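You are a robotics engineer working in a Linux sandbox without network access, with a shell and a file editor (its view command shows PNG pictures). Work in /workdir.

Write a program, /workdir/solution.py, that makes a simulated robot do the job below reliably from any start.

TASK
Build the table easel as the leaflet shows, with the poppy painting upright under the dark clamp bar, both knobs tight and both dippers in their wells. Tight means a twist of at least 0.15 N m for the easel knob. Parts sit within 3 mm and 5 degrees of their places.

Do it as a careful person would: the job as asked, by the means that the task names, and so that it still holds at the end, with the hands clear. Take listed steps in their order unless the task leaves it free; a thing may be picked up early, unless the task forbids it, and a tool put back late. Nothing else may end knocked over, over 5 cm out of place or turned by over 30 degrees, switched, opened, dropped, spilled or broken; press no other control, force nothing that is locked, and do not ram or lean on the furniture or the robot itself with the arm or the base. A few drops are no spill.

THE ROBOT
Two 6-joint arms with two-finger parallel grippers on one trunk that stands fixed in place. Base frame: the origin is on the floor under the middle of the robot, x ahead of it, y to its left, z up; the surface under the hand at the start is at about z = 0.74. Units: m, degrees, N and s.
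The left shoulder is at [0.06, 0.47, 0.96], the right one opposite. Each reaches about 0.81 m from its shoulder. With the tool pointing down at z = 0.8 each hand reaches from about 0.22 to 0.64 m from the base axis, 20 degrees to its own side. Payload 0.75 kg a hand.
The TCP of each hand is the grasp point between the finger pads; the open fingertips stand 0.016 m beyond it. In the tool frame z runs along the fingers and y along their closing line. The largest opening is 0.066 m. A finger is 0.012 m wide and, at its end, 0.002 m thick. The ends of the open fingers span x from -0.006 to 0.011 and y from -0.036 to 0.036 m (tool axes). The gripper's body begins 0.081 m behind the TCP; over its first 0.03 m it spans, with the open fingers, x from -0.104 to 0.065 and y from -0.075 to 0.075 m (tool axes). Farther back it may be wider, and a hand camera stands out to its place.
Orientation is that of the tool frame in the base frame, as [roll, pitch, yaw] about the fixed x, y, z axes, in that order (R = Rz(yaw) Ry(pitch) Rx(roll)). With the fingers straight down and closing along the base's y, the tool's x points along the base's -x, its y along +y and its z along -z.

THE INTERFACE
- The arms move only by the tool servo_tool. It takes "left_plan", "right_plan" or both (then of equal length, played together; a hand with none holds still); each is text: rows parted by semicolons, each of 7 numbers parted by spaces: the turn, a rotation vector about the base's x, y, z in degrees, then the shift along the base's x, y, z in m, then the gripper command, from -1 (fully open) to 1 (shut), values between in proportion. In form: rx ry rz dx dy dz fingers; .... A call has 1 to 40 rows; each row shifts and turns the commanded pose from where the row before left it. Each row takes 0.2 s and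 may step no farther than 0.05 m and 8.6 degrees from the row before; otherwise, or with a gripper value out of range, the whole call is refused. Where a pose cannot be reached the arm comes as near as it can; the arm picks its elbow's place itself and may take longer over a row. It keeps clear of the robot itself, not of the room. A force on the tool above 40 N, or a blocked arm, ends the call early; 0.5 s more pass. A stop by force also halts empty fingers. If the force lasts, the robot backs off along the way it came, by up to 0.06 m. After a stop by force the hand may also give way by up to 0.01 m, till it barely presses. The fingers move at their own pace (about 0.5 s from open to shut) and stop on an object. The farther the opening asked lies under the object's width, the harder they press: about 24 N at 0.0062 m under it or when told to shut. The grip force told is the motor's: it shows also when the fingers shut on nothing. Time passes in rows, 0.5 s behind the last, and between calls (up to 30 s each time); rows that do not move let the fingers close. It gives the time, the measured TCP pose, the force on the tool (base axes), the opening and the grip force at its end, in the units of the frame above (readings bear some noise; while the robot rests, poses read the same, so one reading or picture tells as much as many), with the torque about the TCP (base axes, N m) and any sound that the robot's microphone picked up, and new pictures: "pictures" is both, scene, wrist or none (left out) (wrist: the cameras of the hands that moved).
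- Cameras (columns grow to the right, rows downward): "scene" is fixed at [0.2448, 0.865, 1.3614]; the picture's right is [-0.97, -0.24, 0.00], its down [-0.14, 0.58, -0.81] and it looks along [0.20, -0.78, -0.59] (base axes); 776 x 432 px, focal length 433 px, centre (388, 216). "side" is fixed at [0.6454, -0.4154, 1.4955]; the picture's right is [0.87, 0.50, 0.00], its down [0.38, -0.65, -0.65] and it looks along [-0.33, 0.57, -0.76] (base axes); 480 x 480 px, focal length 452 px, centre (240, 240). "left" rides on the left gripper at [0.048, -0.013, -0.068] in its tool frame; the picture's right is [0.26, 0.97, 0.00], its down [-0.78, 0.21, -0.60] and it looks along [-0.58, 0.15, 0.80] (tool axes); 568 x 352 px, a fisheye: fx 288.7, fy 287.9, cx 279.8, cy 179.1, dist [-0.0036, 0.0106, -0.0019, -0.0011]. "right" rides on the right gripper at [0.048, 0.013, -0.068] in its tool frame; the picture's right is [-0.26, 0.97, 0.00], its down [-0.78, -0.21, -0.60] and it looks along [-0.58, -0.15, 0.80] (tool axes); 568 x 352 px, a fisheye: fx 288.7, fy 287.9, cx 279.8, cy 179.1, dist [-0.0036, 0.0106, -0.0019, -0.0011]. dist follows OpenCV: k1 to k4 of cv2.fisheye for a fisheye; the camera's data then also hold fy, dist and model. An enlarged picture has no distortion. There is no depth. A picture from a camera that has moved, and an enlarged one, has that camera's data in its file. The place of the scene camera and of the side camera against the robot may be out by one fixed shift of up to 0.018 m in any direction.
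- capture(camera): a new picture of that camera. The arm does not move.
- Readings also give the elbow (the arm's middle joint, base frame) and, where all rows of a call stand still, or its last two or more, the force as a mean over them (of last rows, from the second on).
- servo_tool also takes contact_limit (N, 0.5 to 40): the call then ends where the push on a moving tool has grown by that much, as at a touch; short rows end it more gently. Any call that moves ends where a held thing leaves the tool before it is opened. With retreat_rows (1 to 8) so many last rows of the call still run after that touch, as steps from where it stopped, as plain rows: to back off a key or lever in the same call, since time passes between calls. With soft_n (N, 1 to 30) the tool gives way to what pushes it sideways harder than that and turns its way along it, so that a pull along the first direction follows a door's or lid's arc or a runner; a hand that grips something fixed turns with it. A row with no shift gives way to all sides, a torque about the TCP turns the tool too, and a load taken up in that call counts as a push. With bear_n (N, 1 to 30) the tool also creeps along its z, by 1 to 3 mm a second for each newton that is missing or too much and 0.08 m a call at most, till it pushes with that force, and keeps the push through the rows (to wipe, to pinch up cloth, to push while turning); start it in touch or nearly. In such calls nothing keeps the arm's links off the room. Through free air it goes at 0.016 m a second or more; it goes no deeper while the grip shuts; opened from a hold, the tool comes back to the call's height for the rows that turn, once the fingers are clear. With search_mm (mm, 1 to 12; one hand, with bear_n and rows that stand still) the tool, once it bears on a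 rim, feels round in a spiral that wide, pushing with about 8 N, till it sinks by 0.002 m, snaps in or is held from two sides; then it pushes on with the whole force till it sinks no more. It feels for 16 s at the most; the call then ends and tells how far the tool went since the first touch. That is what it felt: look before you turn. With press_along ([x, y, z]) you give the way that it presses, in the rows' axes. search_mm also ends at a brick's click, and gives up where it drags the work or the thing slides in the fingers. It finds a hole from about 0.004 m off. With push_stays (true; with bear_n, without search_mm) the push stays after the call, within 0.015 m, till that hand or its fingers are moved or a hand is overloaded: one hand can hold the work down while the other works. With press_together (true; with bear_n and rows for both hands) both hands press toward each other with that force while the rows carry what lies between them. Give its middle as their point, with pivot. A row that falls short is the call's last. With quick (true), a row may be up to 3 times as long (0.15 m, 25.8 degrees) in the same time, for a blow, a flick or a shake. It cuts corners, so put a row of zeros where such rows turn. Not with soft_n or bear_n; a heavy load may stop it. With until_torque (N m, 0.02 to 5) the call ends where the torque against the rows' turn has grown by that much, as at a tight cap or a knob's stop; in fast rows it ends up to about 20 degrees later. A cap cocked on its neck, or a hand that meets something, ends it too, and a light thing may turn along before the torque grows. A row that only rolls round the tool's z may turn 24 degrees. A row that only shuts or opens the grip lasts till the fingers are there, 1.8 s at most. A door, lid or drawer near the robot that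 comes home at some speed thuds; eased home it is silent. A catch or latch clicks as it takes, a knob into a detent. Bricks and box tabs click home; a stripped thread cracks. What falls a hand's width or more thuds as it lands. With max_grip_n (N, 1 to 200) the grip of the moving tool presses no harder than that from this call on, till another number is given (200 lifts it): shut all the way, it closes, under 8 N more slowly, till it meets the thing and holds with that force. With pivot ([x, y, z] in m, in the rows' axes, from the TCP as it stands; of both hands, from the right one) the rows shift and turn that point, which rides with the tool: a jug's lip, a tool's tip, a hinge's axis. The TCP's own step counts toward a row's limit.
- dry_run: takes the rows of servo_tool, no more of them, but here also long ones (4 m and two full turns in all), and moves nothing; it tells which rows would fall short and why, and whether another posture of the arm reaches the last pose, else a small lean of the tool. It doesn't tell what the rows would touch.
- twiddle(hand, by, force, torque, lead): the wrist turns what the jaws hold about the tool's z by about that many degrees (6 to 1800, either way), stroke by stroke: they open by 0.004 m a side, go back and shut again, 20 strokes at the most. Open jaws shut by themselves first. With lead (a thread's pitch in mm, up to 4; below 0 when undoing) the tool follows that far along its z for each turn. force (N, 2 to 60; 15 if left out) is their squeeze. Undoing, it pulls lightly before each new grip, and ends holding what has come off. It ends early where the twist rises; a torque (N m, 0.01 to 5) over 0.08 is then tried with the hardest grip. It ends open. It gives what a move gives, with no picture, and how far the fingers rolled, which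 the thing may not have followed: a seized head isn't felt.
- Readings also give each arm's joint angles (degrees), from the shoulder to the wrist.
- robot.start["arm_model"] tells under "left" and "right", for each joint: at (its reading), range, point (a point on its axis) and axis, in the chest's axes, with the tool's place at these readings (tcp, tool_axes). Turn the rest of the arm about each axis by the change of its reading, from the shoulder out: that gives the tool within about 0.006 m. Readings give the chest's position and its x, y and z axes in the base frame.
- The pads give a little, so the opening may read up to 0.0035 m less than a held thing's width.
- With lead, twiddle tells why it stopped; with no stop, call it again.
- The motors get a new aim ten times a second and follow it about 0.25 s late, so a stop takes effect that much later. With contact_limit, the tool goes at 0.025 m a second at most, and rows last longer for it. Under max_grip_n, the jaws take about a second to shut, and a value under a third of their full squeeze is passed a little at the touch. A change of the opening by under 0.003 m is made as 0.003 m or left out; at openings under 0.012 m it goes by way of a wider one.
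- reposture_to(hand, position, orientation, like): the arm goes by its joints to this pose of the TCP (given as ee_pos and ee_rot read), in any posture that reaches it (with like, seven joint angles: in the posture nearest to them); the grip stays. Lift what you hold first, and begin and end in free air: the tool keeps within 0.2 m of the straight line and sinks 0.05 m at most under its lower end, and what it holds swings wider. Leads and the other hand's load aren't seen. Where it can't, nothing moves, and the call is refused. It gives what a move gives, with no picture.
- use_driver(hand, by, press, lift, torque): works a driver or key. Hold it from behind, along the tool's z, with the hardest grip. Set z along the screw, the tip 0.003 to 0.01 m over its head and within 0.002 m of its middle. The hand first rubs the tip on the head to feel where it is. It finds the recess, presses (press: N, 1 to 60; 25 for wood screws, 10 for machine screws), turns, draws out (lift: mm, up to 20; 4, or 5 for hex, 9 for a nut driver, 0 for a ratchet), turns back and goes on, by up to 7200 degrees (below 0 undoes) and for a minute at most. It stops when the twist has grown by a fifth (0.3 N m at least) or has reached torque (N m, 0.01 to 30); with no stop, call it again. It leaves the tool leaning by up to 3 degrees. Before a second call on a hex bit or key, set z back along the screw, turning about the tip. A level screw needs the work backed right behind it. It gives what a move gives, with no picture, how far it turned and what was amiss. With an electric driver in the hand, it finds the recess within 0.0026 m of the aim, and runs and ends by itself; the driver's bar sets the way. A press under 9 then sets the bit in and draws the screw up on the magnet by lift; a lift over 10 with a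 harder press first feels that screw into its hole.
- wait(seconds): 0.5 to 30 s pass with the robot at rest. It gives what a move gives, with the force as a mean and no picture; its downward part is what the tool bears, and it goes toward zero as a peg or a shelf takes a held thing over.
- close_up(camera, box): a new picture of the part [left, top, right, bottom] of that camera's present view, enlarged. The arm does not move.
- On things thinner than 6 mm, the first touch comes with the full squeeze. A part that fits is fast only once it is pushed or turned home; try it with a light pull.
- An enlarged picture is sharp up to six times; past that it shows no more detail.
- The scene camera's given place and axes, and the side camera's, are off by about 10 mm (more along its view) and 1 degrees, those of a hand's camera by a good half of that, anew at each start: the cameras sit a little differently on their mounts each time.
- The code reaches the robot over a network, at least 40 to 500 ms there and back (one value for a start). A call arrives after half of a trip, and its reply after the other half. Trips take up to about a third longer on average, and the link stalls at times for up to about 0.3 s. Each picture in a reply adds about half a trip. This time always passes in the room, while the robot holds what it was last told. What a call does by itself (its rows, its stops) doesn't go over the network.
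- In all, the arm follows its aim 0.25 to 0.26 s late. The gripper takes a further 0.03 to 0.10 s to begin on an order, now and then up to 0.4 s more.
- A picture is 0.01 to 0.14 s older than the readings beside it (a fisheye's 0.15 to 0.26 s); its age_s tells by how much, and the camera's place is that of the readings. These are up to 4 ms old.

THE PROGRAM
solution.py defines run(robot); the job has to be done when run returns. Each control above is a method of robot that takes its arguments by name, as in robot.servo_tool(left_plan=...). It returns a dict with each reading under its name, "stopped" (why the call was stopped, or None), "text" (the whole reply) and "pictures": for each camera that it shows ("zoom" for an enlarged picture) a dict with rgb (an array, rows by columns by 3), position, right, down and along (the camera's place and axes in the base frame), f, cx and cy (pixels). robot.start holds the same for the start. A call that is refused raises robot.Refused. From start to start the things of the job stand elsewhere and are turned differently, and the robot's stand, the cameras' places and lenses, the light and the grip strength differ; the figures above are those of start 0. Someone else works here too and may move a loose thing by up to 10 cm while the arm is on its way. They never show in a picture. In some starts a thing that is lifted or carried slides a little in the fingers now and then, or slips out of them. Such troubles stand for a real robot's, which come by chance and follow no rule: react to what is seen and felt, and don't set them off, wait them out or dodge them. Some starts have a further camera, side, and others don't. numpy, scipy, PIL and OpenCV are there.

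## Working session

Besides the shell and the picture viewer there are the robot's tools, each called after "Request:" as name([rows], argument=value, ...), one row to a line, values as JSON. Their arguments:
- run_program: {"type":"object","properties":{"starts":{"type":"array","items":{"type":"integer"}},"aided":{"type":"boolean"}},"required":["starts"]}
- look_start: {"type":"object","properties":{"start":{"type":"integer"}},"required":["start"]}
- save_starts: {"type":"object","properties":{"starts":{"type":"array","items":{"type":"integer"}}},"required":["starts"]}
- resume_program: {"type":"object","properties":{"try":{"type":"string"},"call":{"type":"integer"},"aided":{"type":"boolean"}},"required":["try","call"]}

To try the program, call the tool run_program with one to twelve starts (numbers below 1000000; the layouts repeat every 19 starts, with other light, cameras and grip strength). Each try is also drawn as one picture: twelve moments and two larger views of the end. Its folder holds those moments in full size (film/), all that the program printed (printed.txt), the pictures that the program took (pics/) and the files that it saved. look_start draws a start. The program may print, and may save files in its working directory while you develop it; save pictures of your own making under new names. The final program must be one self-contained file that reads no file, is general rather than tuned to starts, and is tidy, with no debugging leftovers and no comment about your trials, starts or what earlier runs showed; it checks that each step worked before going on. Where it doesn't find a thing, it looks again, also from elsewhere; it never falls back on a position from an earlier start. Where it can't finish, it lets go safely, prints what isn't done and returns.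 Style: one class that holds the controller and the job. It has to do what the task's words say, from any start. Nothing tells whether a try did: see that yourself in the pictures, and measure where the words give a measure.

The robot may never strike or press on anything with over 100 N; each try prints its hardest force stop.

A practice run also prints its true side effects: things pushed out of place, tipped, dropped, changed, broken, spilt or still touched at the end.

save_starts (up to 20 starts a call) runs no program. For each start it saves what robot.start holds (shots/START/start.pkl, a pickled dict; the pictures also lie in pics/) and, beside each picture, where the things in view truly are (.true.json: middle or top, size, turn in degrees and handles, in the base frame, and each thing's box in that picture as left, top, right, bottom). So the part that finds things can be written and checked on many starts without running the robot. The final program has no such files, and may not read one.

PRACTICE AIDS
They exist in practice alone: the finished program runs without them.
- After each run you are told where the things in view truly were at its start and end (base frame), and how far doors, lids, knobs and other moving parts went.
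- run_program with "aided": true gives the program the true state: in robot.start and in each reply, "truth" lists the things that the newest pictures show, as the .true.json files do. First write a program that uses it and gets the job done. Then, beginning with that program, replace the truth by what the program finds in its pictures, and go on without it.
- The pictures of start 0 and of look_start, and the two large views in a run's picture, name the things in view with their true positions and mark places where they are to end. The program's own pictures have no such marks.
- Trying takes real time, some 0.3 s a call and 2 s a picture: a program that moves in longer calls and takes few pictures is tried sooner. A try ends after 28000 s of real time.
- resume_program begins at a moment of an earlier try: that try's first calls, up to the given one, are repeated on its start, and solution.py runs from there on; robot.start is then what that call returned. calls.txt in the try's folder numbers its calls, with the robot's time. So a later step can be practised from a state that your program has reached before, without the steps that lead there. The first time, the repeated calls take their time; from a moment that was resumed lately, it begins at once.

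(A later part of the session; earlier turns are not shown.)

```bash
cd /workdir && cat src/35_parts.py src/40_head.py src/50_belief.py src/55_looking.py
```

```text
# ---------------------------------------------------------------- how each part is held and where it goes

def pinches(width, cost, x=0., y=0., z=0., facing=(0, 180), tilt=0., depth=12., skew=0):
    """Tool poses in a part's frame, for all combinations of the values. The fingertips reach depth past the
    point and close along the y axis, turned by facing about z; the tool leans by tilt about the closing line.
    Skew is the greatest angle by which the fingers may be out of square with the part as they take it up."""
    x, y, z, facing, tilt, depth = grid(*map(np.atleast_1d, (x, y, z, facing, tilt, depth)))
    poses = shift(x, y, z) @ turn(Z, facing) @ turn(Y, tilt) @ turn(X, 180) @ shift(-3, 0, depth - 16)
    return Record(poses=poses, widths=width + 0. * x, skews=skew + 0 * x, costs=cost(Record(x=x, z=z, tilt=abs(tilt))) + 0 * x)


def part(*grips, twins=(0,), entry=0., engaged=25., presses=(3, 6, 9)):
    """Twins are the turns about z that leave a part the same. Entry is the height over its seat at which it starts to
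    go in; from engaged on it may be let go. Presses are the depths aimed for below the seat to get it home."""
    return Record(**{key: np.concatenate([getattr(g, key) for g in grips]) for key in ('poses', 'widths', 'skews', 'costs')},
                  twins=turn(Z, twins), entry=entry, engaged=engaged, presses=presses)


def skewed(degrees):
    return shift(z=10) @ turn(X, degrees) @ shift(z=-10)


def tails(tools):
    """A point behind each tool pose, by which grips are told apart."""
    return tools[..., :3, 3] - 100 * tools[..., :3, 2]


AROUND = np.arange(24) * 15
LEANS = np.arange(-60, 61, 10)
SKEWS = (0, -10, 10, -16, 16, -22, 22)
STUD_START = POST_LENGTH - SOCKET_DEPTH
STUD_END = STUD_TIP - SOCKET_DEPTH
CLAMP_LEVEL = LEDGE_THICKNESS + PAINTING_HEIGHT

PARTS = {
    'base': part(pinches(32, lambda g: g.tilt / 100, x=[-POST_X, POST_X], y=-24, z=14, facing=[90, 270], tilt=LEANS, depth=8),
                 pinches(60.8, lambda g: g.tilt / 100, y=-74.6, z=14, tilt=LEANS, depth=8)),
    'post': part(pinches(16, lambda g: abs(g.z - 125) / 100, z=[100, 125, 150, 175], facing=0,
                         tilt=[sign * t for sign in (1, -1) for t in range(40, 121, 10)], depth=10),
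                 twins=(0, 90, 180, 270), entry=SOCKET_DEPTH),
    'ledge': part(pinches(46.2, lambda g: abs(g.x) / 200, x=[-102, -92, -50, -25, 0, 25, 50, 92, 102], y=-6.9, z=8, tilt=LEANS, depth=8),
                  entry=STUD_END),
    'painting': part(pinches(4, lambda g: abs(g.x) / 150, x=np.arange(-45, 46, 15), z=140, tilt=LEANS, depth=10, skew=10),
                     pinches(4, lambda g: abs(g.x) / 150 + .3, x=np.arange(-40, 41, 20), z=147, tilt=LEANS, depth=6, skew=22),
                     *(pinches(4, lambda g: .4, x=96 * side, z=[65, 90, 115], facing=facing, depth=7, skew=22,
                               tilt=np.arange(30, 111, 10) * side * (1 if facing == 0 else -1))
                       for side, facing in product((1, -1), (0, 180))),
                     entry=10, engaged=5, presses=(2,)),
    'clamp bar': part(pinches(40.2, lambda g: abs(g.x) / 200 + (g.z - 11) / 20, x=np.arange(-84, 85, 21), y=-3.9, z=[11, 17],
                              tilt=LEANS, depth=8, skew=22), entry=STUD_END - CLAMP_LEVEL),
    'head rail': part(pinches(24, lambda g: abs(g.x) / 200, x=np.arange(-80, 81, 20), z=8, facing=0, tilt=LEANS, depth=6),
                      twins=(0, 180), entry=STUD_END - STUD_START, engaged=14),
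    'knob': part(pinches(27.6, lambda g: g.tilt / 80, z=15, facing=0, tilt=LEANS[2:-2], depth=11.5),
                 pinches(27.6, lambda g: .8, z=12, facing=0, tilt=[-90, -70, -50, -45, -40, 40, 45, 50, 70, 90], depth=6.5),
                 twins=AROUND, entry=STUD_END - STUD_START - HEAD_THICKNESS),
    'dipper': part(pinches(40, lambda g: g.tilt / 100, z=30, facing=0, tilt=LEANS, depth=9), twins=AROUND, entry=12, engaged=7, presses=(3, 6)),
}
SEATS = {
    'post': MAST @ shift([POST_X, -POST_X], 0, -SOCKET_DEPTH),
    'ledge': MAST[None],
    'painting': MAST @ shift(0, [-11], LEDGE_THICKNESS),
    'clamp bar': MAST @ shift(z=[CLAMP_LEVEL]),
    'head rail': MAST @ shift(z=[STUD_START]),
    'knob': MAST @ shift([POST_X, -POST_X], 0, STUD_START + HEAD_THICKNESS),
    'dipper': WELLS,
}
HOSTS = {kind: 'base' if kind in ('post', 'dipper') else 'mast' for kind in SEATS}


# ---------------------------------------------------------------- the job

VIEW_NOISE = spread(.05, .1)
DRIFT = spread(.12, .4)
FITS = .6
MAST_PLAY = spread([.6, .4, .4], .2, MAST[:3, 3])
GRIP_POINT = (3, 0, 8)
SLIDE = spread([.7, 4, .7], [4, .2, 4], GRIP_POINT)
NUDGED, SHOVED = spread([0, 0, .8], [2, 2, 0]), spread([0, 0, 4], [10, 10, 0])
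BACK_OFF, LIFT, HOVER, GAP = 50., 45., 18., 10.
TOLERANCE = np.array([5, 5, 5, 3, 3, 3])
HANDOVER_COST, RELAY_COST = 1.3, 2.5
THREAD_RISE, THREAD_TURN, FIRST_STROKE, TIGHT = 6., 2160., 60., .2
THREAD_START = shift(z=THREAD_RISE - 2)
FURNITURE = np.concatenate([bulk(-300, 172, -900, 900, 0, 858).solids, bulk(170, 1100, -1200, 900, 0, TABLE_HEIGHT).solids])
FLOOR = np.array(bulk(-400, 400, -400, 400, -20, 0).solids)
LOW_AIR = np.array(bulk(170, 1100, -900, 900, 0, TABLE_HEIGHT + 180).solids)
SOUGHT = (*BOARDS, 'painting', 'ledge', 'clamp bar', 'post 1', 'post 2', 'head rail', 'dipper 1', 'dipper 2', 'knob 1', 'knob 2')


def require(condition, complaint):
    if not condition:
        raise RuntimeError(complaint)


class EaselBuilder:
    """Holds what is believed about the scene, the control of the arms and the steps of the job."""

    def __init__(self, robot):
        self.robot = robot
        self.random = np.random.default_rng(0)
        self.frames, self.covariance = {}, np.zeros((0, 0))
        self.lost, self.turned, self.tried = set(), {}, defaultdict(list)
        self.arms, self.lenses, self.tints = {}, dict(robot.start['pictures']), {}
        self.keep_out, self.areas, self.site, self.stop = FURNITURE, None, None, None
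        self.add('table', None, shift(z=TABLE_HEIGHT), spread([.1, .1, 0], [0, 0, 2]))
        for hand in HANDS:
            start = read_pose(robot.start, hand)
            read = read_joints(robot.start, hand)
            self.arms[hand] = Record(offsets=np.zeros(6), read=read, aim=read + dead_band(hand, read)[0], load=None,
                                     made_good=np.zeros(6), marks=None, skewed=None, width=0., opening=FULL_OPENING, asked=FULL_OPENING)
            self.add(hand + ' shoulder', None, SHOULDER[hand], spread(.4, 5))
            self.add(hand + ' flange', hand + ' shoulder', np.eye(4), spread(1.2, 2.5))
            self.add(hand + ' drift', hand + ' flange', np.eye(4), DRIFT)
            self.add(hand, hand + ' drift', np.eye(4), spread(.3, 1), hand + ' palm')
            self.add(hand + ' camera', hand, inverse(start) @ camera_pose(self.lenses[hand]), spread(.5, 4))
            for finger_name in ('finger+', 'finger-'):
                self.add(f'{hand} {finger_name}', hand, np.eye(4), spread(0, [0, .2, 0]), finger_name)
        self.fixed_cameras = [name for name in self.lenses if name not in HANDS]
        for name in self.fixed_cameras:
            self.add(name + ' camera', None, camera_pose(self.lenses[name]), spread(.8, [12, 12, 18]))
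        self.note(robot.start)

    # ------------------------------------------------------------ belief

    def add(self, name, parent, T, doubt, kind=None):
        """Enters a frame, or enters it anew, with an error that is independent of all others."""
        if name in self.frames:
            slot, kind = self.frames[name].slot, kind or self.frames[name].kind
        else:
            slot = slice(len(self.covariance), len(self.covariance) + 6)
            self.covariance = np.pad(self.covariance, (0, 6))
        self.frames[name] = Record(parent=parent, T=T, slot=slot, kind=kind)
        self.covariance[slot] = self.covariance[:, slot] = 0
        self.covariance[slot, slot] = doubt

    def lineage(self, name):
        return [name] + self.lineage(self.frames[name].parent) if name else []

    def place(self, name):
        frame = self.frames[name]
        return self.place(frame.parent) @ frame.T if frame.parent else frame.T

    def relative(self, name, origin):
        return inverse(self.place(origin)) @ self.place(name)

    def joints(self, hand):
        return self.arms[hand].read + self.arms[hand].offsets

    def sensitivity(self, name, origin):
        """How the errors of all frames move one frame, in its own axes, against another."""
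        J = np.zeros((6, len(self.covariance)))
        ours, theirs = set(self.lineage(name)), set(self.lineage(origin))
        for link in ours ^ theirs:
            frame = self.frames[link]
            if link.endswith('flange'):
                hand = link.split()[0]
                moves = adjoint(self.place(frame.parent)) @ joint_twists(hand, self.joints(hand))
            else:
                moves = adjoint(self.place(link))
            J[:, frame.slot] = moves if link in ours else -moves
        return adjoint(inverse(self.place(name))) @ J

    def doubt(self, name, origin):
        J = self.sensitivity(name, origin)
        return J @ self.covariance @ J.T

    def blur(self, name, origin):
        """How far (one standard deviation) a corner of the thing may be from where it is believed to be."""
        corners = MODELS[self.frames[name].kind].solids.reshape(-1, 1, 3)
        J = np.concatenate([np.cross(np.eye(3), corners) * DEG, np.eye(3) + 0 * corners], 1)
        return np.sqrt(np.einsum('nik,ij,njk->n', J, self.doubt(name, origin), J).max())

    def loosen(self, name, doubt):
        slot = self.frames[name].slot
        self.covariance[slot, slot] += doubt

    def attach(self, name, parent, doubt):
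        """From now on the frame moves with another parent."""
        frame, J = self.frames[name], self.sensitivity(name, parent)
        frame.T, frame.parent = self.relative(name, parent), parent
        self.covariance[frame.slot] = J @ self.covariance
        self.covariance[:, frame.slot] = self.covariance @ J.T
        self.loosen(name, doubt)

    def relabel(self, name, twin):
        """Turns the frame of a thing into that of one of its twins."""
        frame, A = self.frames[name], adjoint(inverse(twin))
        frame.T = frame.T @ twin
        self.covariance[frame.slot] = A @ self.covariance[frame.slot]
        self.covariance[:, frame.slot] = self.covariance[:, frame.slot] @ A.T

    def remember(self):
        return (self.covariance.copy(), {name: frame.T for name, frame in self.frames.items()},
                {hand: arm.offsets for hand, arm in self.arms.items()})

    def restore(self, memory, correction=None):
        """Goes back to a remembered belief, with or without a correction of its errors."""
        self.covariance, poses, offsets = memory[0].copy(), *memory[1:]
        correction = np.zeros(len(self.covariance)) if correction is None else correction
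        for name, frame in self.frames.items():
            frame.T = poses[name] @ twist(correction[frame.slot])
        for hand, arm in self.arms.items():
            flange = self.frames[hand + ' flange']
            arm.offsets = offsets[hand] + correction[flange.slot]
            flange.T = links(hand, self.joints(hand))[3]

    def measure(self, name, origin, error, noise):
        """Takes in that a frame, seen from another, is off by this twist, give or take the noise."""
        J = self.sensitivity(name, origin)
        gain = self.covariance @ J.T @ np.linalg.inv(J @ self.covariance @ J.T + noise)
        self.restore(self.remember(), gain @ error)
        self.covariance -= gain @ J @ self.covariance

    def note(self, reply):
        """Takes over the readings of a reply. What was known of a hand's drift fades as it moves."""
        self.reply = reply
        for hand, arm in self.arms.items():
            before, arm.read = arm.read, read_joints(reply, hand)
            arm.opening = reply[hand + '_gripper_width'] * 1000
            self.frames[hand + ' flange'].T = links(hand, self.joints(hand))[3]
            self.frames[hand + ' finger+'].T = shift(y=arm.opening / 2)
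            self.frames[hand + ' finger-'].T = shift(y=-arm.opening / 2)
            drift, kept = self.frames[hand + ' drift'], np.exp(-np.abs(arm.read - before).max() / 40)
            drift.T = twist(untwist(drift.T) * kept)
            self.covariance[drift.slot] *= kept
            self.covariance[:, drift.slot] *= kept
            self.loosen(hand + ' drift', DRIFT * (1 - kept ** 2))
        return reply

    def things(self, on='table'):
        """The things at known places that stand on the table, or those of the easel."""
        return [name for name, frame in self.frames.items() if frame.kind and on in self.lineage(name) and name not in self.lost]

    def named(self, kind, parents):
        return [name for name, frame in self.frames.items() if frame.kind == kind and frame.parent in parents and name not in self.lost]

    def solids(self, name):
        return carried(self.place(name), MODELS[self.frames[name].kind].solids)

    def arm_solids(self, hand, q):
        upper, fore = (self.place(hand + ' shoulder') @ T for T in links(hand, q)[:2])
        return np.concatenate([carried(upper, MODELS['upper arm'].solids), carried(fore, MODELS['forearm'].solids)], -3)

    def all_solids(self, but=()):
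        things = [self.solids(name) for name, frame in self.frames.items() if frame.kind and name not in but]
        return np.concatenate(things + [self.arm_solids(hand, self.joints(hand)) for hand in HANDS if hand not in but])

    # ------------------------------------------------------------ seeing

    def view(self, camera, picture):
        if camera not in self.tints:
            self.tints[camera] = table_tint(self.lenses[camera])
        return Record(camera=camera, frame=camera + ' camera', picture=picture, tones=colours(picture) - self.tints[camera])

    def outline_in(self, view, name, nudge=np.zeros(6)):
        body, back = MODELS[self.frames[name].kind], inverse(self.place(name) @ twist(nudge))
        blockers = np.concatenate([body.solids, carried(back, self.all_solids(but=[name]))])
        return outline(body, view.picture, back @ self.place(view.frame), blockers)

    def align(self, view, name, need=FITS):
        """Corrects the belief so that the thing's edges lie on those of the view, if enough of them can.
        Gives the share of its edge points that fit, or None if too few are in view."""
        memory, J = self.remember(), self.sensitivity(name, view.frame)
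        root = np.linalg.cholesky(J @ self.covariance @ J.T + VIEW_NOISE)
        whiten = np.linalg.inv(root).T
        gain, guess, reach, share = self.covariance @ J.T @ whiten, np.zeros(6), None, None
        for stage in range(5):
            line = self.outline_in(view, name, VIEW_NOISE @ whiten @ guess)
            if len(line.uv) < 12:
                share = share and 0.
                break
            slopes, tries = line.slopes @ root, guess[None]
            if reach is None:
                reach = max(2.5 * np.percentile(np.linalg.norm(slopes, axis=1) / line.scale, 80), 2.5)
                tries = np.r_[tries, self.random.normal(size=(int(min(4 * reach, 60)), 6))]
                need += .15 * ramp(reach, 6, 20)
            found = edges_across(view.tones, line, int(np.clip(reach * np.median(line.scale), 4, 120)))
            widths = np.geomspace(reach / (3 if stage else 5), max(reach / 10, .25), 9)
            guess, rest, fits = pull_onto_edges(slopes, line.scale, *found, guess, tries, widths)
            self.restore(memory, gain @ guess)
            share = fits.mean()
            if reach < 2:
                break
            reach = np.clip(reach / 3.5, 1.2, 25 / 2 ** stage)
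        if share and share >= need and guess @ guess < 36:
            self.covariance -= gain @ (np.eye(6) - rest) @ gain.T
            return share
        self.restore(memory)
        return share and min(share, need - .01)


    def follow_up(self, view, name, doubt, carrier=None):
        """Aligns a thing. Unless it fits well, it is also sought as if it, or its carrier, had moved by about the doubt."""
        before = self.remember()
        near, after = self.align(view, name) or 0, self.remember()
        if near < .85:
            self.restore(before)
            self.loosen(carrier or name, doubt)
            if (self.align(view, name) or 0) >= max(near + .1, .7):
                return True
            self.restore(after)
        return near >= FITS

    def edge_points(self, name, near=None, radius=np.inf):
        """Points just off the thing's edges, in the world."""
        samples = MODELS[self.frames[name].kind].samples
        points = apply(self.place(name), samples[:, :3] + .5 * (samples[:, 6:9] + samples[:, 9:12]))
        return points if near is None else points[np.linalg.norm(points - near, axis=1) < radius]

    def shown(self, camera, points, eye=None, solids=None):
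        eye = self.place(camera + ' camera') if eye is None else eye
        solids = self.all_solids() if solids is None else solids
        return in_frame(self.lenses[camera], apply(inverse(eye), points)) & ~hidden(points, eye[:3, 3], solids)

    def snap(self, camera, points=None, border=15):
        """A picture, enlarged round the points if they fill only a part of it. None if they are not in view."""
        lens, box = self.lenses[camera], None
        if points is not None:
            seen = apply(inverse(self.place(camera + ' camera')), points[self.shown(camera, points)])
            if len(seen) < 8:
                return None
            uv, size = pixels(lens, seen), np.array(lens['rgb'].shape[1::-1])
            half = np.maximum(np.ptp(uv, axis=0) / 2 + border * lens['f'] / np.linalg.norm(seen, axis=1).mean(), 30)
            middle = (uv.min(0) + uv.max(0)) / 2
            if (half / size).max() < .3:
                box = [int(side) for side in (*np.maximum(middle - half, 0), *np.minimum(middle + half, size))]
        self.note(self.robot.wait(seconds=.5))
        for hand in HANDS:
            self.check_hold(hand)
        reply = self.robot.close_up(camera=camera, box=box) if box else self.robot.capture(camera=camera)
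        return self.view(camera, reply['pictures']['zoom' if box else camera])

    def sight(self, hand, name, doubt, carrier=None, view=None):
        """Follows a thing up in a hand's view and, if that leaves it in doubt, with the fixed cameras.
        The hand that holds the painting sees it edge on, which is too little to seek it by."""
        edge_on = self.arms[hand].load == name == 'painting'
        seen = self.follow_up(view or self.snap(hand), name, doubt * (not edge_on), carrier)
        for camera in self.fixed_cameras:
            if edge_on or not seen or self.blur(name, hand) > 8:
                view = self.snap(camera, self.edge_points(name), 40)
                seen |= bool(view) and self.follow_up(view, name, doubt, carrier)
        return seen

    def find_lookout(self, hand, groups, across=None, avoid=None, distance=(200, 330), pitch=(100, 175), eagerness=1.):
        """A posture from which the hand's camera sees each group of points, at right angles to across if given."""
        points, count = np.concatenate(groups), 3000
        aims = turn(Z, self.random.uniform(0, 360, count)) @ turn(Y, self.random.uniform(*pitch, count))
        eyes = (shift(*(points.min(0) + points.max(0)) / 2) @ aims @ shift(z=-self.random.uniform(*distance, count))
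                @ turn(Z, self.random.uniform(0, 360, count)) @ turn(X, self.random.uniform(-18, 5, count)))
        q, margin = self.postures(hand, eyes @ self.relative(hand, hand + ' camera'))
        cost = eagerness * np.abs(q - self.joints(hand)) @ [2, 2, 2, 1, 1, .5] / 600 + self.random.uniform(0, .1, count)
        if across is not None:
            cost += (eyes[:, :3, 2] @ across) ** 2
        best = [i for i in np.argsort(cost) if margin[i] > 10][:120]
        best = np.array(best, int)[self.room(hand, q[best], avoid=avoid) > 22][:40]
        others, own = self.all_solids(but=self.own_frames(hand)), self.hand_solids(hand)
        for i in best:
            solids = np.concatenate([others, carried(eyes[i] @ self.relative(hand, hand + ' camera'), own)])
            cost[i] -= sum(np.sqrt(self.shown(hand, group[::1 + len(group) // 40], eyes[i], solids).mean())
                           for group in groups) * 3 / len(groups)
        return q[best[np.argsort(cost[best])]]

    def go_look(self, hand, groups, **wishes):
        return any(self.travel(hand, q) for q in self.find_lookout(hand, groups, **wishes)[:3])
```

```bash
cd /workdir && cat src/57_finding.py src/60_motion.py
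```

```text
    # ------------------------------------------------------------ finding

    def retain(self, view, views):
        """Adds a view to those that are searched. A hand's view gets a frame that stays when the arm moves on."""
        if view.camera in HANDS:
            view.frame = f'view {len(views)}'
            self.add(view.frame, view.camera + ' camera', np.eye(4), np.zeros((6, 6)))
            self.attach(view.frame, 'table', np.zeros((6, 6)))
        view.distances, view.level = edge_distances(view.tones), np.percentile(view.tones[::3, ::3, 0], 90)
        view.arms = covered(view.picture, self.place(view.frame), self.all_solids(but=[*self.things(), *self.lost]))
        views.append(view)

    def set_aside(self, views, name):
        """Marks in the views what the arms and the other things account for."""
        others = [self.solids(other)[other in BOARDS:] for other in self.things() if name not in self.lineage(other)]
        for view in views:
            view.eye = self.place(view.frame)
            view.taken = view.arms | covered(view.picture, view.eye, [solid for solids in others for solid in solids])

    @staticmethod
    def score(views, kind, poses, tolerance=1.2, count=150):
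        """How well the thing, at each of these poses, explains the views."""
        sums, middles = np.zeros((6 if tolerance else 2, len(poses))), apply(poses, MODELS[kind].middle[None])[:, 0]
        for view in views:
            chosen = np.flatnonzero(in_frame(view.picture, apply(inverse(view.eye), middles), -30))
            if len(chosen):
                sums[:, chosen] += agreement(view, kind, poses[chosen], tolerance, count)
        return merged(sums)

    def dropper(self, kind):
        """A function that lowers or raises poses of a thing till it lies on the table, a board or a rack."""
        heights = np.full((FIELD[1] - FIELD[0]) // CELL, self.place('table')[2, 3] + 2 * (kind not in SEATS), np.float32)
        for board in BOARDS if kind in SEATS else ():
            for solid in self.solids(board)[:1 if kind == 'painting' else None] if board in self.frames else ():
                cv2.fillConvexPoly(heights, np.int32((solid[4:, 1::-1] - FIELD[0, ::-1]) / CELL), solid[4:, 2].mean())
        feet = MODELS[kind].samples[:, :3]
        feet = feet[np.any([rest[2, :3] @ feet.T < (rest[2, :3] @ feet.T).min() + 8 for rest in LOOKS[kind].rests], 0)]

        def drop(poses):
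            points = apply(np.float32(poses), np.float32(feet))
            cells = np.clip((points[..., :2] - FIELD[0]) / CELL, 0, np.subtract(heights.shape, 1)).astype(int)
            return shift(z=(heights[cells[..., 0], cells[..., 1]] - points[..., 2]).max(1) + 1.7 * (kind == 'knob') * poses[:, 2, 2]) @ poses
        return drop

    def climb(self, views, kind, poses, stages, drop=None):
        """Improves the poses by random steps, keeping fewer at each stage. With drop they stay as they rest."""
        body = MODELS[kind]
        for keep, step in stages:
            brood = 1000 // keep
            tries = np.repeat(poses[:keep], brood, 0)
            change = self.random.normal(size=(len(tries), 6)) * self.random.uniform(0, 1.6 * step, (len(tries), 1))
            change[:, :3] *= 50 / np.maximum(np.abs(tries[:, :3, :3]) @ body.radii, 25)
            change *= [0, 0, 1, 1, 1, 0] if drop else [1, 1, 1, 1, 1, .6]
            change[::brood] = 0
            middles = apply(tries, body.middle[None])[:, 0]
            tries = shift(*(middles + change[:, 3:]).T) @ turned(change[:, :3]) @ shift(*-middles.T) @ tries
            tries = drop(tries) if drop else tries
            scores = self.score(views, kind, tries, max(.7 * step, 1.2), 40 if step > 3 else 90).reshape(-1, brood)
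            poses = tries.reshape(-1, brood, 4, 4)[np.arange(len(scores)), scores.argmax(1)][np.argsort(-scores.max(1))]
        return poses

    def guesses(self, kind, count=40000):
        """Random poses in which a thing may stand; the painting stands only in its holder."""
        rests = LOOKS[kind].rests[self.random.integers(len(LOOKS[kind].rests), size=count)] @ shift(*-MODELS[kind].middle)
        x, y, yaw = self.random.uniform([*FIELD[0], 0], [*FIELD[1], 360], (count, 3)).T
        if kind == 'painting':
            return (self.place('right board') @ shift(y / 10, HOLDER_Y) @ turn(Z, yaw // 180 * 180) @ rests)[:600]
        if kind in BOARDS:
            y, yaw = np.abs(y) * BOARDS[kind], yaw / 6 - 120
        return shift(x, y) @ turn(Z, yaw) @ rests

    def seek(self, views, name, kind):
        """The pose of a thing that explains the views best, its score and whether it lies askew."""
        self.set_aside(views, name)
        drop, middle = self.dropper(kind), MODELS[kind].middle
        poses = drop(self.guesses(kind))
        for keep, tolerance, count in ((3000, 0, 12), (100, 8, 40)):
            poses = poses[np.argsort(-self.score(views, kind, poses, tolerance, count))[:keep]]
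        poses = self.climb(views, kind, poses, [(100, 9), (40, 5), (16, 3)], drop)[:6]
        if kind not in BOARDS:
            middles = apply(poses, middle[None])[:, 0].T
            poses = np.r_[poses, shift(*middles) @ turn(Z, 180) @ shift(*-middles) @ poses]
        poses = self.climb(views, kind, poses, [(12, 2.5), (12, 1.5), (4, 1)], drop)
        askew = self.climb(views, kind, poses, [(4, 4), (4, 3), (4, 2), (2, 1)])[0] if kind in SEATS else poses[0]
        resting, free = self.score(views, kind, np.array([poses[0], askew]))
        tilt, rise = np.linalg.norm(askew[2, :3] - poses[0, 2, :3]) / DEG, (apply(askew, middle) - apply(poses[0], middle))[2]
        if free > resting + .05 and (tilt > 6 * 25 / MODELS[kind].radii[:2].clip(25, 60).max() or abs(rise) > 4):
            return Record(T=askew, score=free, askew=True)
        return Record(T=poses[0], score=resting, askew=False)

    def enter(self, name, kind, found):
        """Takes a thing that was found into the belief. It shares the error of the things that were seen with it."""
        A = adjoint(pose(found.T[:3, :3].T, MODELS[kind].middle))
        doubt = spread([3, 3, 2], [3, 3, 2.5]) if found.askew else spread([.3, .3, 2], [3, 3, .4])
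        anchor = next((other for other in ('base', *BOARDS) if other != name and other in self.things()), 'table')
        self.add(name, anchor, inverse(self.place(anchor)) @ found.T, A @ doubt @ A.T, kind)
        self.attach(name, 'table', spread([0, 0, 2], [30, 30, 0]) * (anchor == 'table'))
        self.lost.discard(name)

    def relocate(self, views, name):
        """Seeks a thing afresh and takes over what is found, unless its old place does as well. Tells whether it moved."""
        kind = name.rstrip(' 12')
        found = self.seek(views, name, kind)
        if name in self.things():
            kept = self.climb(views, kind, self.place(name)[None], [(1, 1.2)])
            if found.score < max(self.score(views, kind, kept)[0] + .03, .35):
                return False
        self.enter(name, kind, found)
        if max([0] + [self.align(view, name) or 0 for view in views]) < FITS and found.score < .45 and name in SOUGHT[2:]:
            self.lost.add(name)
        return True

    def register(self, view, names):
        """Finds out how the camera stands to the things as a whole, then aligns each. Gives those that fit."""
        frame, before = view.frame, self.remember()
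        view.eye, view.taken = self.place(frame), view.arms
        counts = {name: len(self.outline_in(view, name).uv) for name in names}
        names = sorted((name for name in names if counts[name] > 11), key=lambda name: -counts[name])
        if not names:
            return []
        anchor, root = self.place(names[0]), np.linalg.cholesky(self.doubt(names[0], frame) + VIEW_NOISE)
        size, tries = np.linalg.norm(root[3:]), np.zeros((1, 6))
        if size > 5:
            for share in np.geomspace(1.2, .1, 6):
                tries = np.repeat(tries, 600 // len(tries), 0)
                tries += share * self.random.normal(size=tries.shape) * self.random.random((len(tries), 1)) ** .5
                errors = tries @ root.T
                moves = anchor @ shift(*errors[:, 3:].T) @ turned(errors[:, :3]) @ inverse(anchor)
                sums = sum(agreement(view, self.frames[name].kind, moves @ self.place(name), max(share * size / 3, 1.5), 40)
                           for name in names[:7])
                tries = tries[np.argsort(-merged(sums) * (1 - (tries ** 2).sum(1) / 300))[:20]]
            self.measure(names[0], frame, root @ tries[0], spread(.7, 2.5))
        fitting = [name for name in names if (self.align(view, name) or 0) >= FITS]
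        if 2 * sum(counts[name] for name in fitting) < sum(counts[name] for name in names):
            self.restore(before)
            return []
        return fitting

    # ------------------------------------------------------------ planning moves

    def postures(self, hand, tools):
        """The joint angles for tool poses in the world, and the margin (about millimetres) left to the arm's limits."""
        flanges = inverse(self.place(hand + ' shoulder')) @ tools @ self.relative(hand + ' flange', hand)
        q, slack = solve_arm(hand, flanges)
        return q, np.minimum(slack - 8, 3 * joint_room(q - self.arms[hand].offsets))

    def tool_at(self, hand, q):
        return self.place(hand + ' shoulder') @ links(hand, q)[3] @ self.relative(hand, hand + ' flange')

    def own_frames(self, hand):
        return [name for name in self.frames if hand in self.lineage(name)]

    def hand_solids(self, hand, opening=None):
        """The gripper in the tool's frame: with the given opening and empty, or as it is and with its load."""
        arm = self.arms[hand]
        half = (arm.opening if opening is None else opening) / 2
        parts = [(np.eye(4), hand + ' palm'), (shift(y=half), 'finger+'), (shift(y=-half), 'finger-')]
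        if arm.load and opening is None:
            parts.append((self.frames[arm.load].T, self.frames[arm.load].kind))
        return np.concatenate([carried(T, MODELS[kind].solids) for T, kind in parts])

    def obstacles(self, but):
        return np.concatenate([self.all_solids(but), self.keep_out])

    def room(self, hand, q, avoid=None):
        """The clearance of the arm and its load in each posture."""
        moving = np.concatenate([carried(self.tool_at(hand, q), self.hand_solids(hand)), self.arm_solids(hand, q)[:, 1:]], 1)
        fixed = self.obstacles(self.own_frames(hand))
        return clearance(moving, fixed if avoid is None else np.concatenate([fixed, avoid]))

    def swept(self, hand, tools):
        """The room that the arm and its load take in these tool poses."""
        parts = carried(tools, self.hand_solids(hand)), self.arm_solids(hand, self.postures(hand, tools)[0])
        return np.concatenate(parts, 1).reshape(-1, 8, 3)

    def between(self, hand, start, goal, spacing):
        """Postures from one to the other, so close that no point of the hand moves much more than the spacing."""
        corners = apply(self.tool_at(hand, np.linspace(start, goal, 8)), 130 * np.r_[np.eye(3), -np.eye(3)])
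        length = np.linalg.norm(np.diff(corners, axis=0), axis=2).sum(0).max()
        return np.linspace(start, goal, int(max(length / spacing, np.abs(goal - start).max() * 2 / spacing)) + 2)

    def route(self, hand, goal, margin, widening, tilt, direct):
        """Waypoints to the goal that keep a margin to everything; at the ends it may be less, but it has to widen
        from there. A load leans by no more than the tilt beyond what it does at the ends."""
        ends = np.array([self.joints(hand), goal])
        end_room, end_tools = self.room(hand, ends), self.tool_at(hand, ends)
        load = self.arms[hand].load
        up = self.frames[load].T[:3, 2] if load else np.zeros(3)
        lowest = np.cos(min(np.arccos(np.clip(end_tools[:, 2, :3] @ up, -1, 1)).max() + tilt * DEG, np.pi))

        def allowed(q):
            tools = self.tool_at(hand, q)
            away = np.linalg.norm(tools[:, None, :3, 3] - end_tools[:, :3, 3], axis=2)
            need = np.minimum(margin, (end_room - 2 + widening * away).min(1))
            return (self.room(hand, q) >= need) & (tools[:, 2, :3] @ up >= lowest)

        def passable(start, end):
            q = self.between(hand, start, end, 14)
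            return allowed(q[::4]).all() and allowed(q).all()

        if end_room[1] < -1:
            return None
        if direct and passable(*ends):
            return list(ends)
        share = np.clip(self.random.uniform(-.3, 1.3, (400, 1)), 0, 1)
        stray = self.random.normal([0, -.6, -.2, 0, 0, 0], 1, (400, 6)) * self.random.uniform(.3, 1.5, (400, 1))
        vias = ends[0] + share * (ends[1] - ends[0]) + stray * [14, 18, 14, 25, 18, 25]
        vias = vias[(joint_room(vias - self.arms[hand].offsets) > 0) & (vias[:, 2] > 36)]
        vias = vias[np.argsort(np.linalg.norm((vias[:, None] - ends) * [2, 2, 2, 1, 1, .7], axis=2).sum(1))]
        exits, slack = self.postures(hand, np.concatenate([
            shift(z=rise) @ end_tools @ shift(z=-back) for rise, back in ((0, 50), (50, 0), (40, 40), (0, 110), (110, 0), (90, 90))]))
        vias, trees = np.r_[exits[slack > 0], vias], ([[ends[0]]], [[ends[1]]])
        for via in vias[allowed(vias)][:90]:
            reached = [next((path + [via] for path in tree[:1] + sorted(tree[1:], key=lambda p: np.abs(p[-1] - via).sum())[:2]
                             if passable(path[-1], via)), None) for tree in trees]
            if all(reached):
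                return reached[0] + reached[1][-2::-1]
            for tree, path in zip(trees, reached):
                tree += [path] if path else []
        return None

    # ------------------------------------------------------------ moving

    def send(self, hand, aims, touching=False, gone=np.zeros(6)):
        """Plays joint aims as rows; gone is how far each joint goes since it last turned. In free air, whatever lag friction
        does not explain is taken as the aim's own error and so made good by the next move. Tells whether all rows ran."""
        arm, complete = self.arms[hand], True
        for start in range(0, len(aims), 40):
            tools = links(hand, np.array([arm.aim, *aims[start:start + 40]]))[3]
            rows = [np.r_[step_between(a, b) / [1, 1, 1, 1000, 1000, 1000], 1 - 2 * arm.asked / FULL_OPENING]
                    for a, b in zip(tools, tools[1:])]
            plan = '; '.join(' '.join(f'{value:.6f}' for value in row) for row in rows)
            reply = self.note(self.robot.servo_tool(**{hand + '_plan': plan}))
            arm.aim = aims[start:start + 40][-1]
            complete = not reply['stopped'] and 'as far as the arm can' not in reply['text']
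            if not complete:
                arm.aim = arm.read + np.mean(dead_band(hand, arm.read), 0)
            self.check_hold(hand)
            if not complete:
                break
        if not touching:
            sliding = np.where(complete & (np.abs(gone) > .6), np.copysign(np.inf, gone), 0)
            explained = arm.read + np.clip(arm.aim - arm.read + sliding, *dead_band(hand, arm.read))
            arm.aim, arm.made_good = explained, arm.made_good + arm.aim - explained
        return complete

    def follow(self, hand, path, touching=False):
        """Goes through the postures, one a row, with the aim of each joint ahead by its friction."""
        arm, aims, gone = self.arms[hand], [], np.zeros(6)
        path = np.asarray(path) - arm.offsets
        lead = np.clip(arm.aim - arm.read, *dead_band(hand, arm.read))
        ahead = path[np.minimum(np.arange(len(path) - 1) + 3, len(path) - 1)]
        for here, there, change in zip(path, path[1:], ahead - path[:-1]):
            low, high = dead_band(hand, here)
            before, lead = lead, np.where(change > .05, high, np.where(change < -.05, low, lead))
            if not aims and np.abs(lead - before).max() > .4:
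                aims.append(here + lead)
            aims.append(there + lead)
            gone = np.where((there - here) * gone < 0, 0, gone) + there - here
        while True:
            chain = np.array([arm.aim, *aims])
            tools = links(hand, chain)[3]
            steps = np.array([step_between(a, b) for a, b in zip(tools, tools[1:])])
            long = np.flatnonzero((np.linalg.norm(steps[:, :3], axis=1) > 8.4) | (np.linalg.norm(steps[:, 3:], axis=1) > 48))
            if not len(long):
                return self.send(hand, aims, touching, gone)
            aims = list(np.insert(aims, long, (chain[long] + chain[long + 1]) / 2, 0))

    def travel(self, hand, goal):
        """Goes to a posture by a clear route, easing in and out of each leg. If stopped, it goes back and round."""
        for direct in (True, False):
            cares = ((25 if direct else 45, .35, 25), (20, .12, 25), (25, .2, 180), (10, .05, 180))
            waypoints = next(filter(None, (self.route(hand, goal, *care, direct) for care in cares)), None)
            if waypoints is None:
                return False
            path = [waypoints[0]]
            for start, end in zip(waypoints, waypoints[1:]):
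                fine, k = self.between(hand, start, end, 2), 0
                while k < len(fine) - 1:
                    k = min(k + int(min(14 if self.arms[hand].load else 18, 3 + min(k, len(fine) - k) / 2)), len(fine) - 1)
                    path.append(fine[k])
            if self.follow(hand, path + [goal]):
                return True
            reached = np.argmin(np.abs(np.array(path) - self.joints(hand)).max(1))
            self.follow(hand, [self.joints(hand), *path[:max(reached, 1)][:-6:-1]])
        return False

    def move_to(self, hand, tool):
        require(self.travel(hand, self.postures(hand, tool)[0]), f'the {hand} arm found no clear way')

    def glide(self, hand, goal, pace=8., touching=False):
        """Moves the tool along a straight line, by so many millimetres a row."""
        start = self.place(hand)
        step = step_between(start, goal)
        rows = int(max(np.linalg.norm(step[3:]), 3 * np.linalg.norm(step[:3])) / pace) + 1
        path, margin = self.postures(hand, np.array([blend(start, goal, share) for share in np.linspace(0, 1, rows + 1)]))
        if margin[1:].min() < min(margin[0], -5) - 1 or np.abs(np.diff(path, axis=0)).max() > 45:
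            return False
        return self.follow(hand, path, touching)

    def settle(self, hand, name, goal, tolerance, tries=9):
        """Brings the tool, or a thing that it holds, to within a tolerance for each turn and shift of the goal.
        If much lag has to be made good, something is in the way, and the arm stops pushing."""
        arm = self.arms[hand]
        arm.made_good = np.zeros(6)
        for _ in range(tries):
            if np.all(np.abs(untwist(inverse(goal) @ self.place(name))) <= tolerance):
                return True
            if not self.glide(hand, goal @ self.relative(hand, name), 5):
                break
            if np.linalg.norm((links(hand, arm.read + arm.made_good)[3] - links(hand, arm.read)[3])[:3, 3]) > 9:
                arm.aim = arm.aim + arm.made_good
                self.glide(hand, self.place(hand), touching=True)
                break
        return np.all(np.abs(untwist(inverse(goal) @ self.place(name))) <= 2 * np.asarray(tolerance))

    def set_fingers(self, hand, opening):
        arm = self.arms[hand]
        arm.asked = min(opening, FULL_OPENING)
        self.send(hand, [arm.aim] * 2, touching=True)

    def park(self, hand, posture=PARKED):
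        return np.abs(self.joints(hand) - posture).max() < 5 or self.travel(hand, posture)
```

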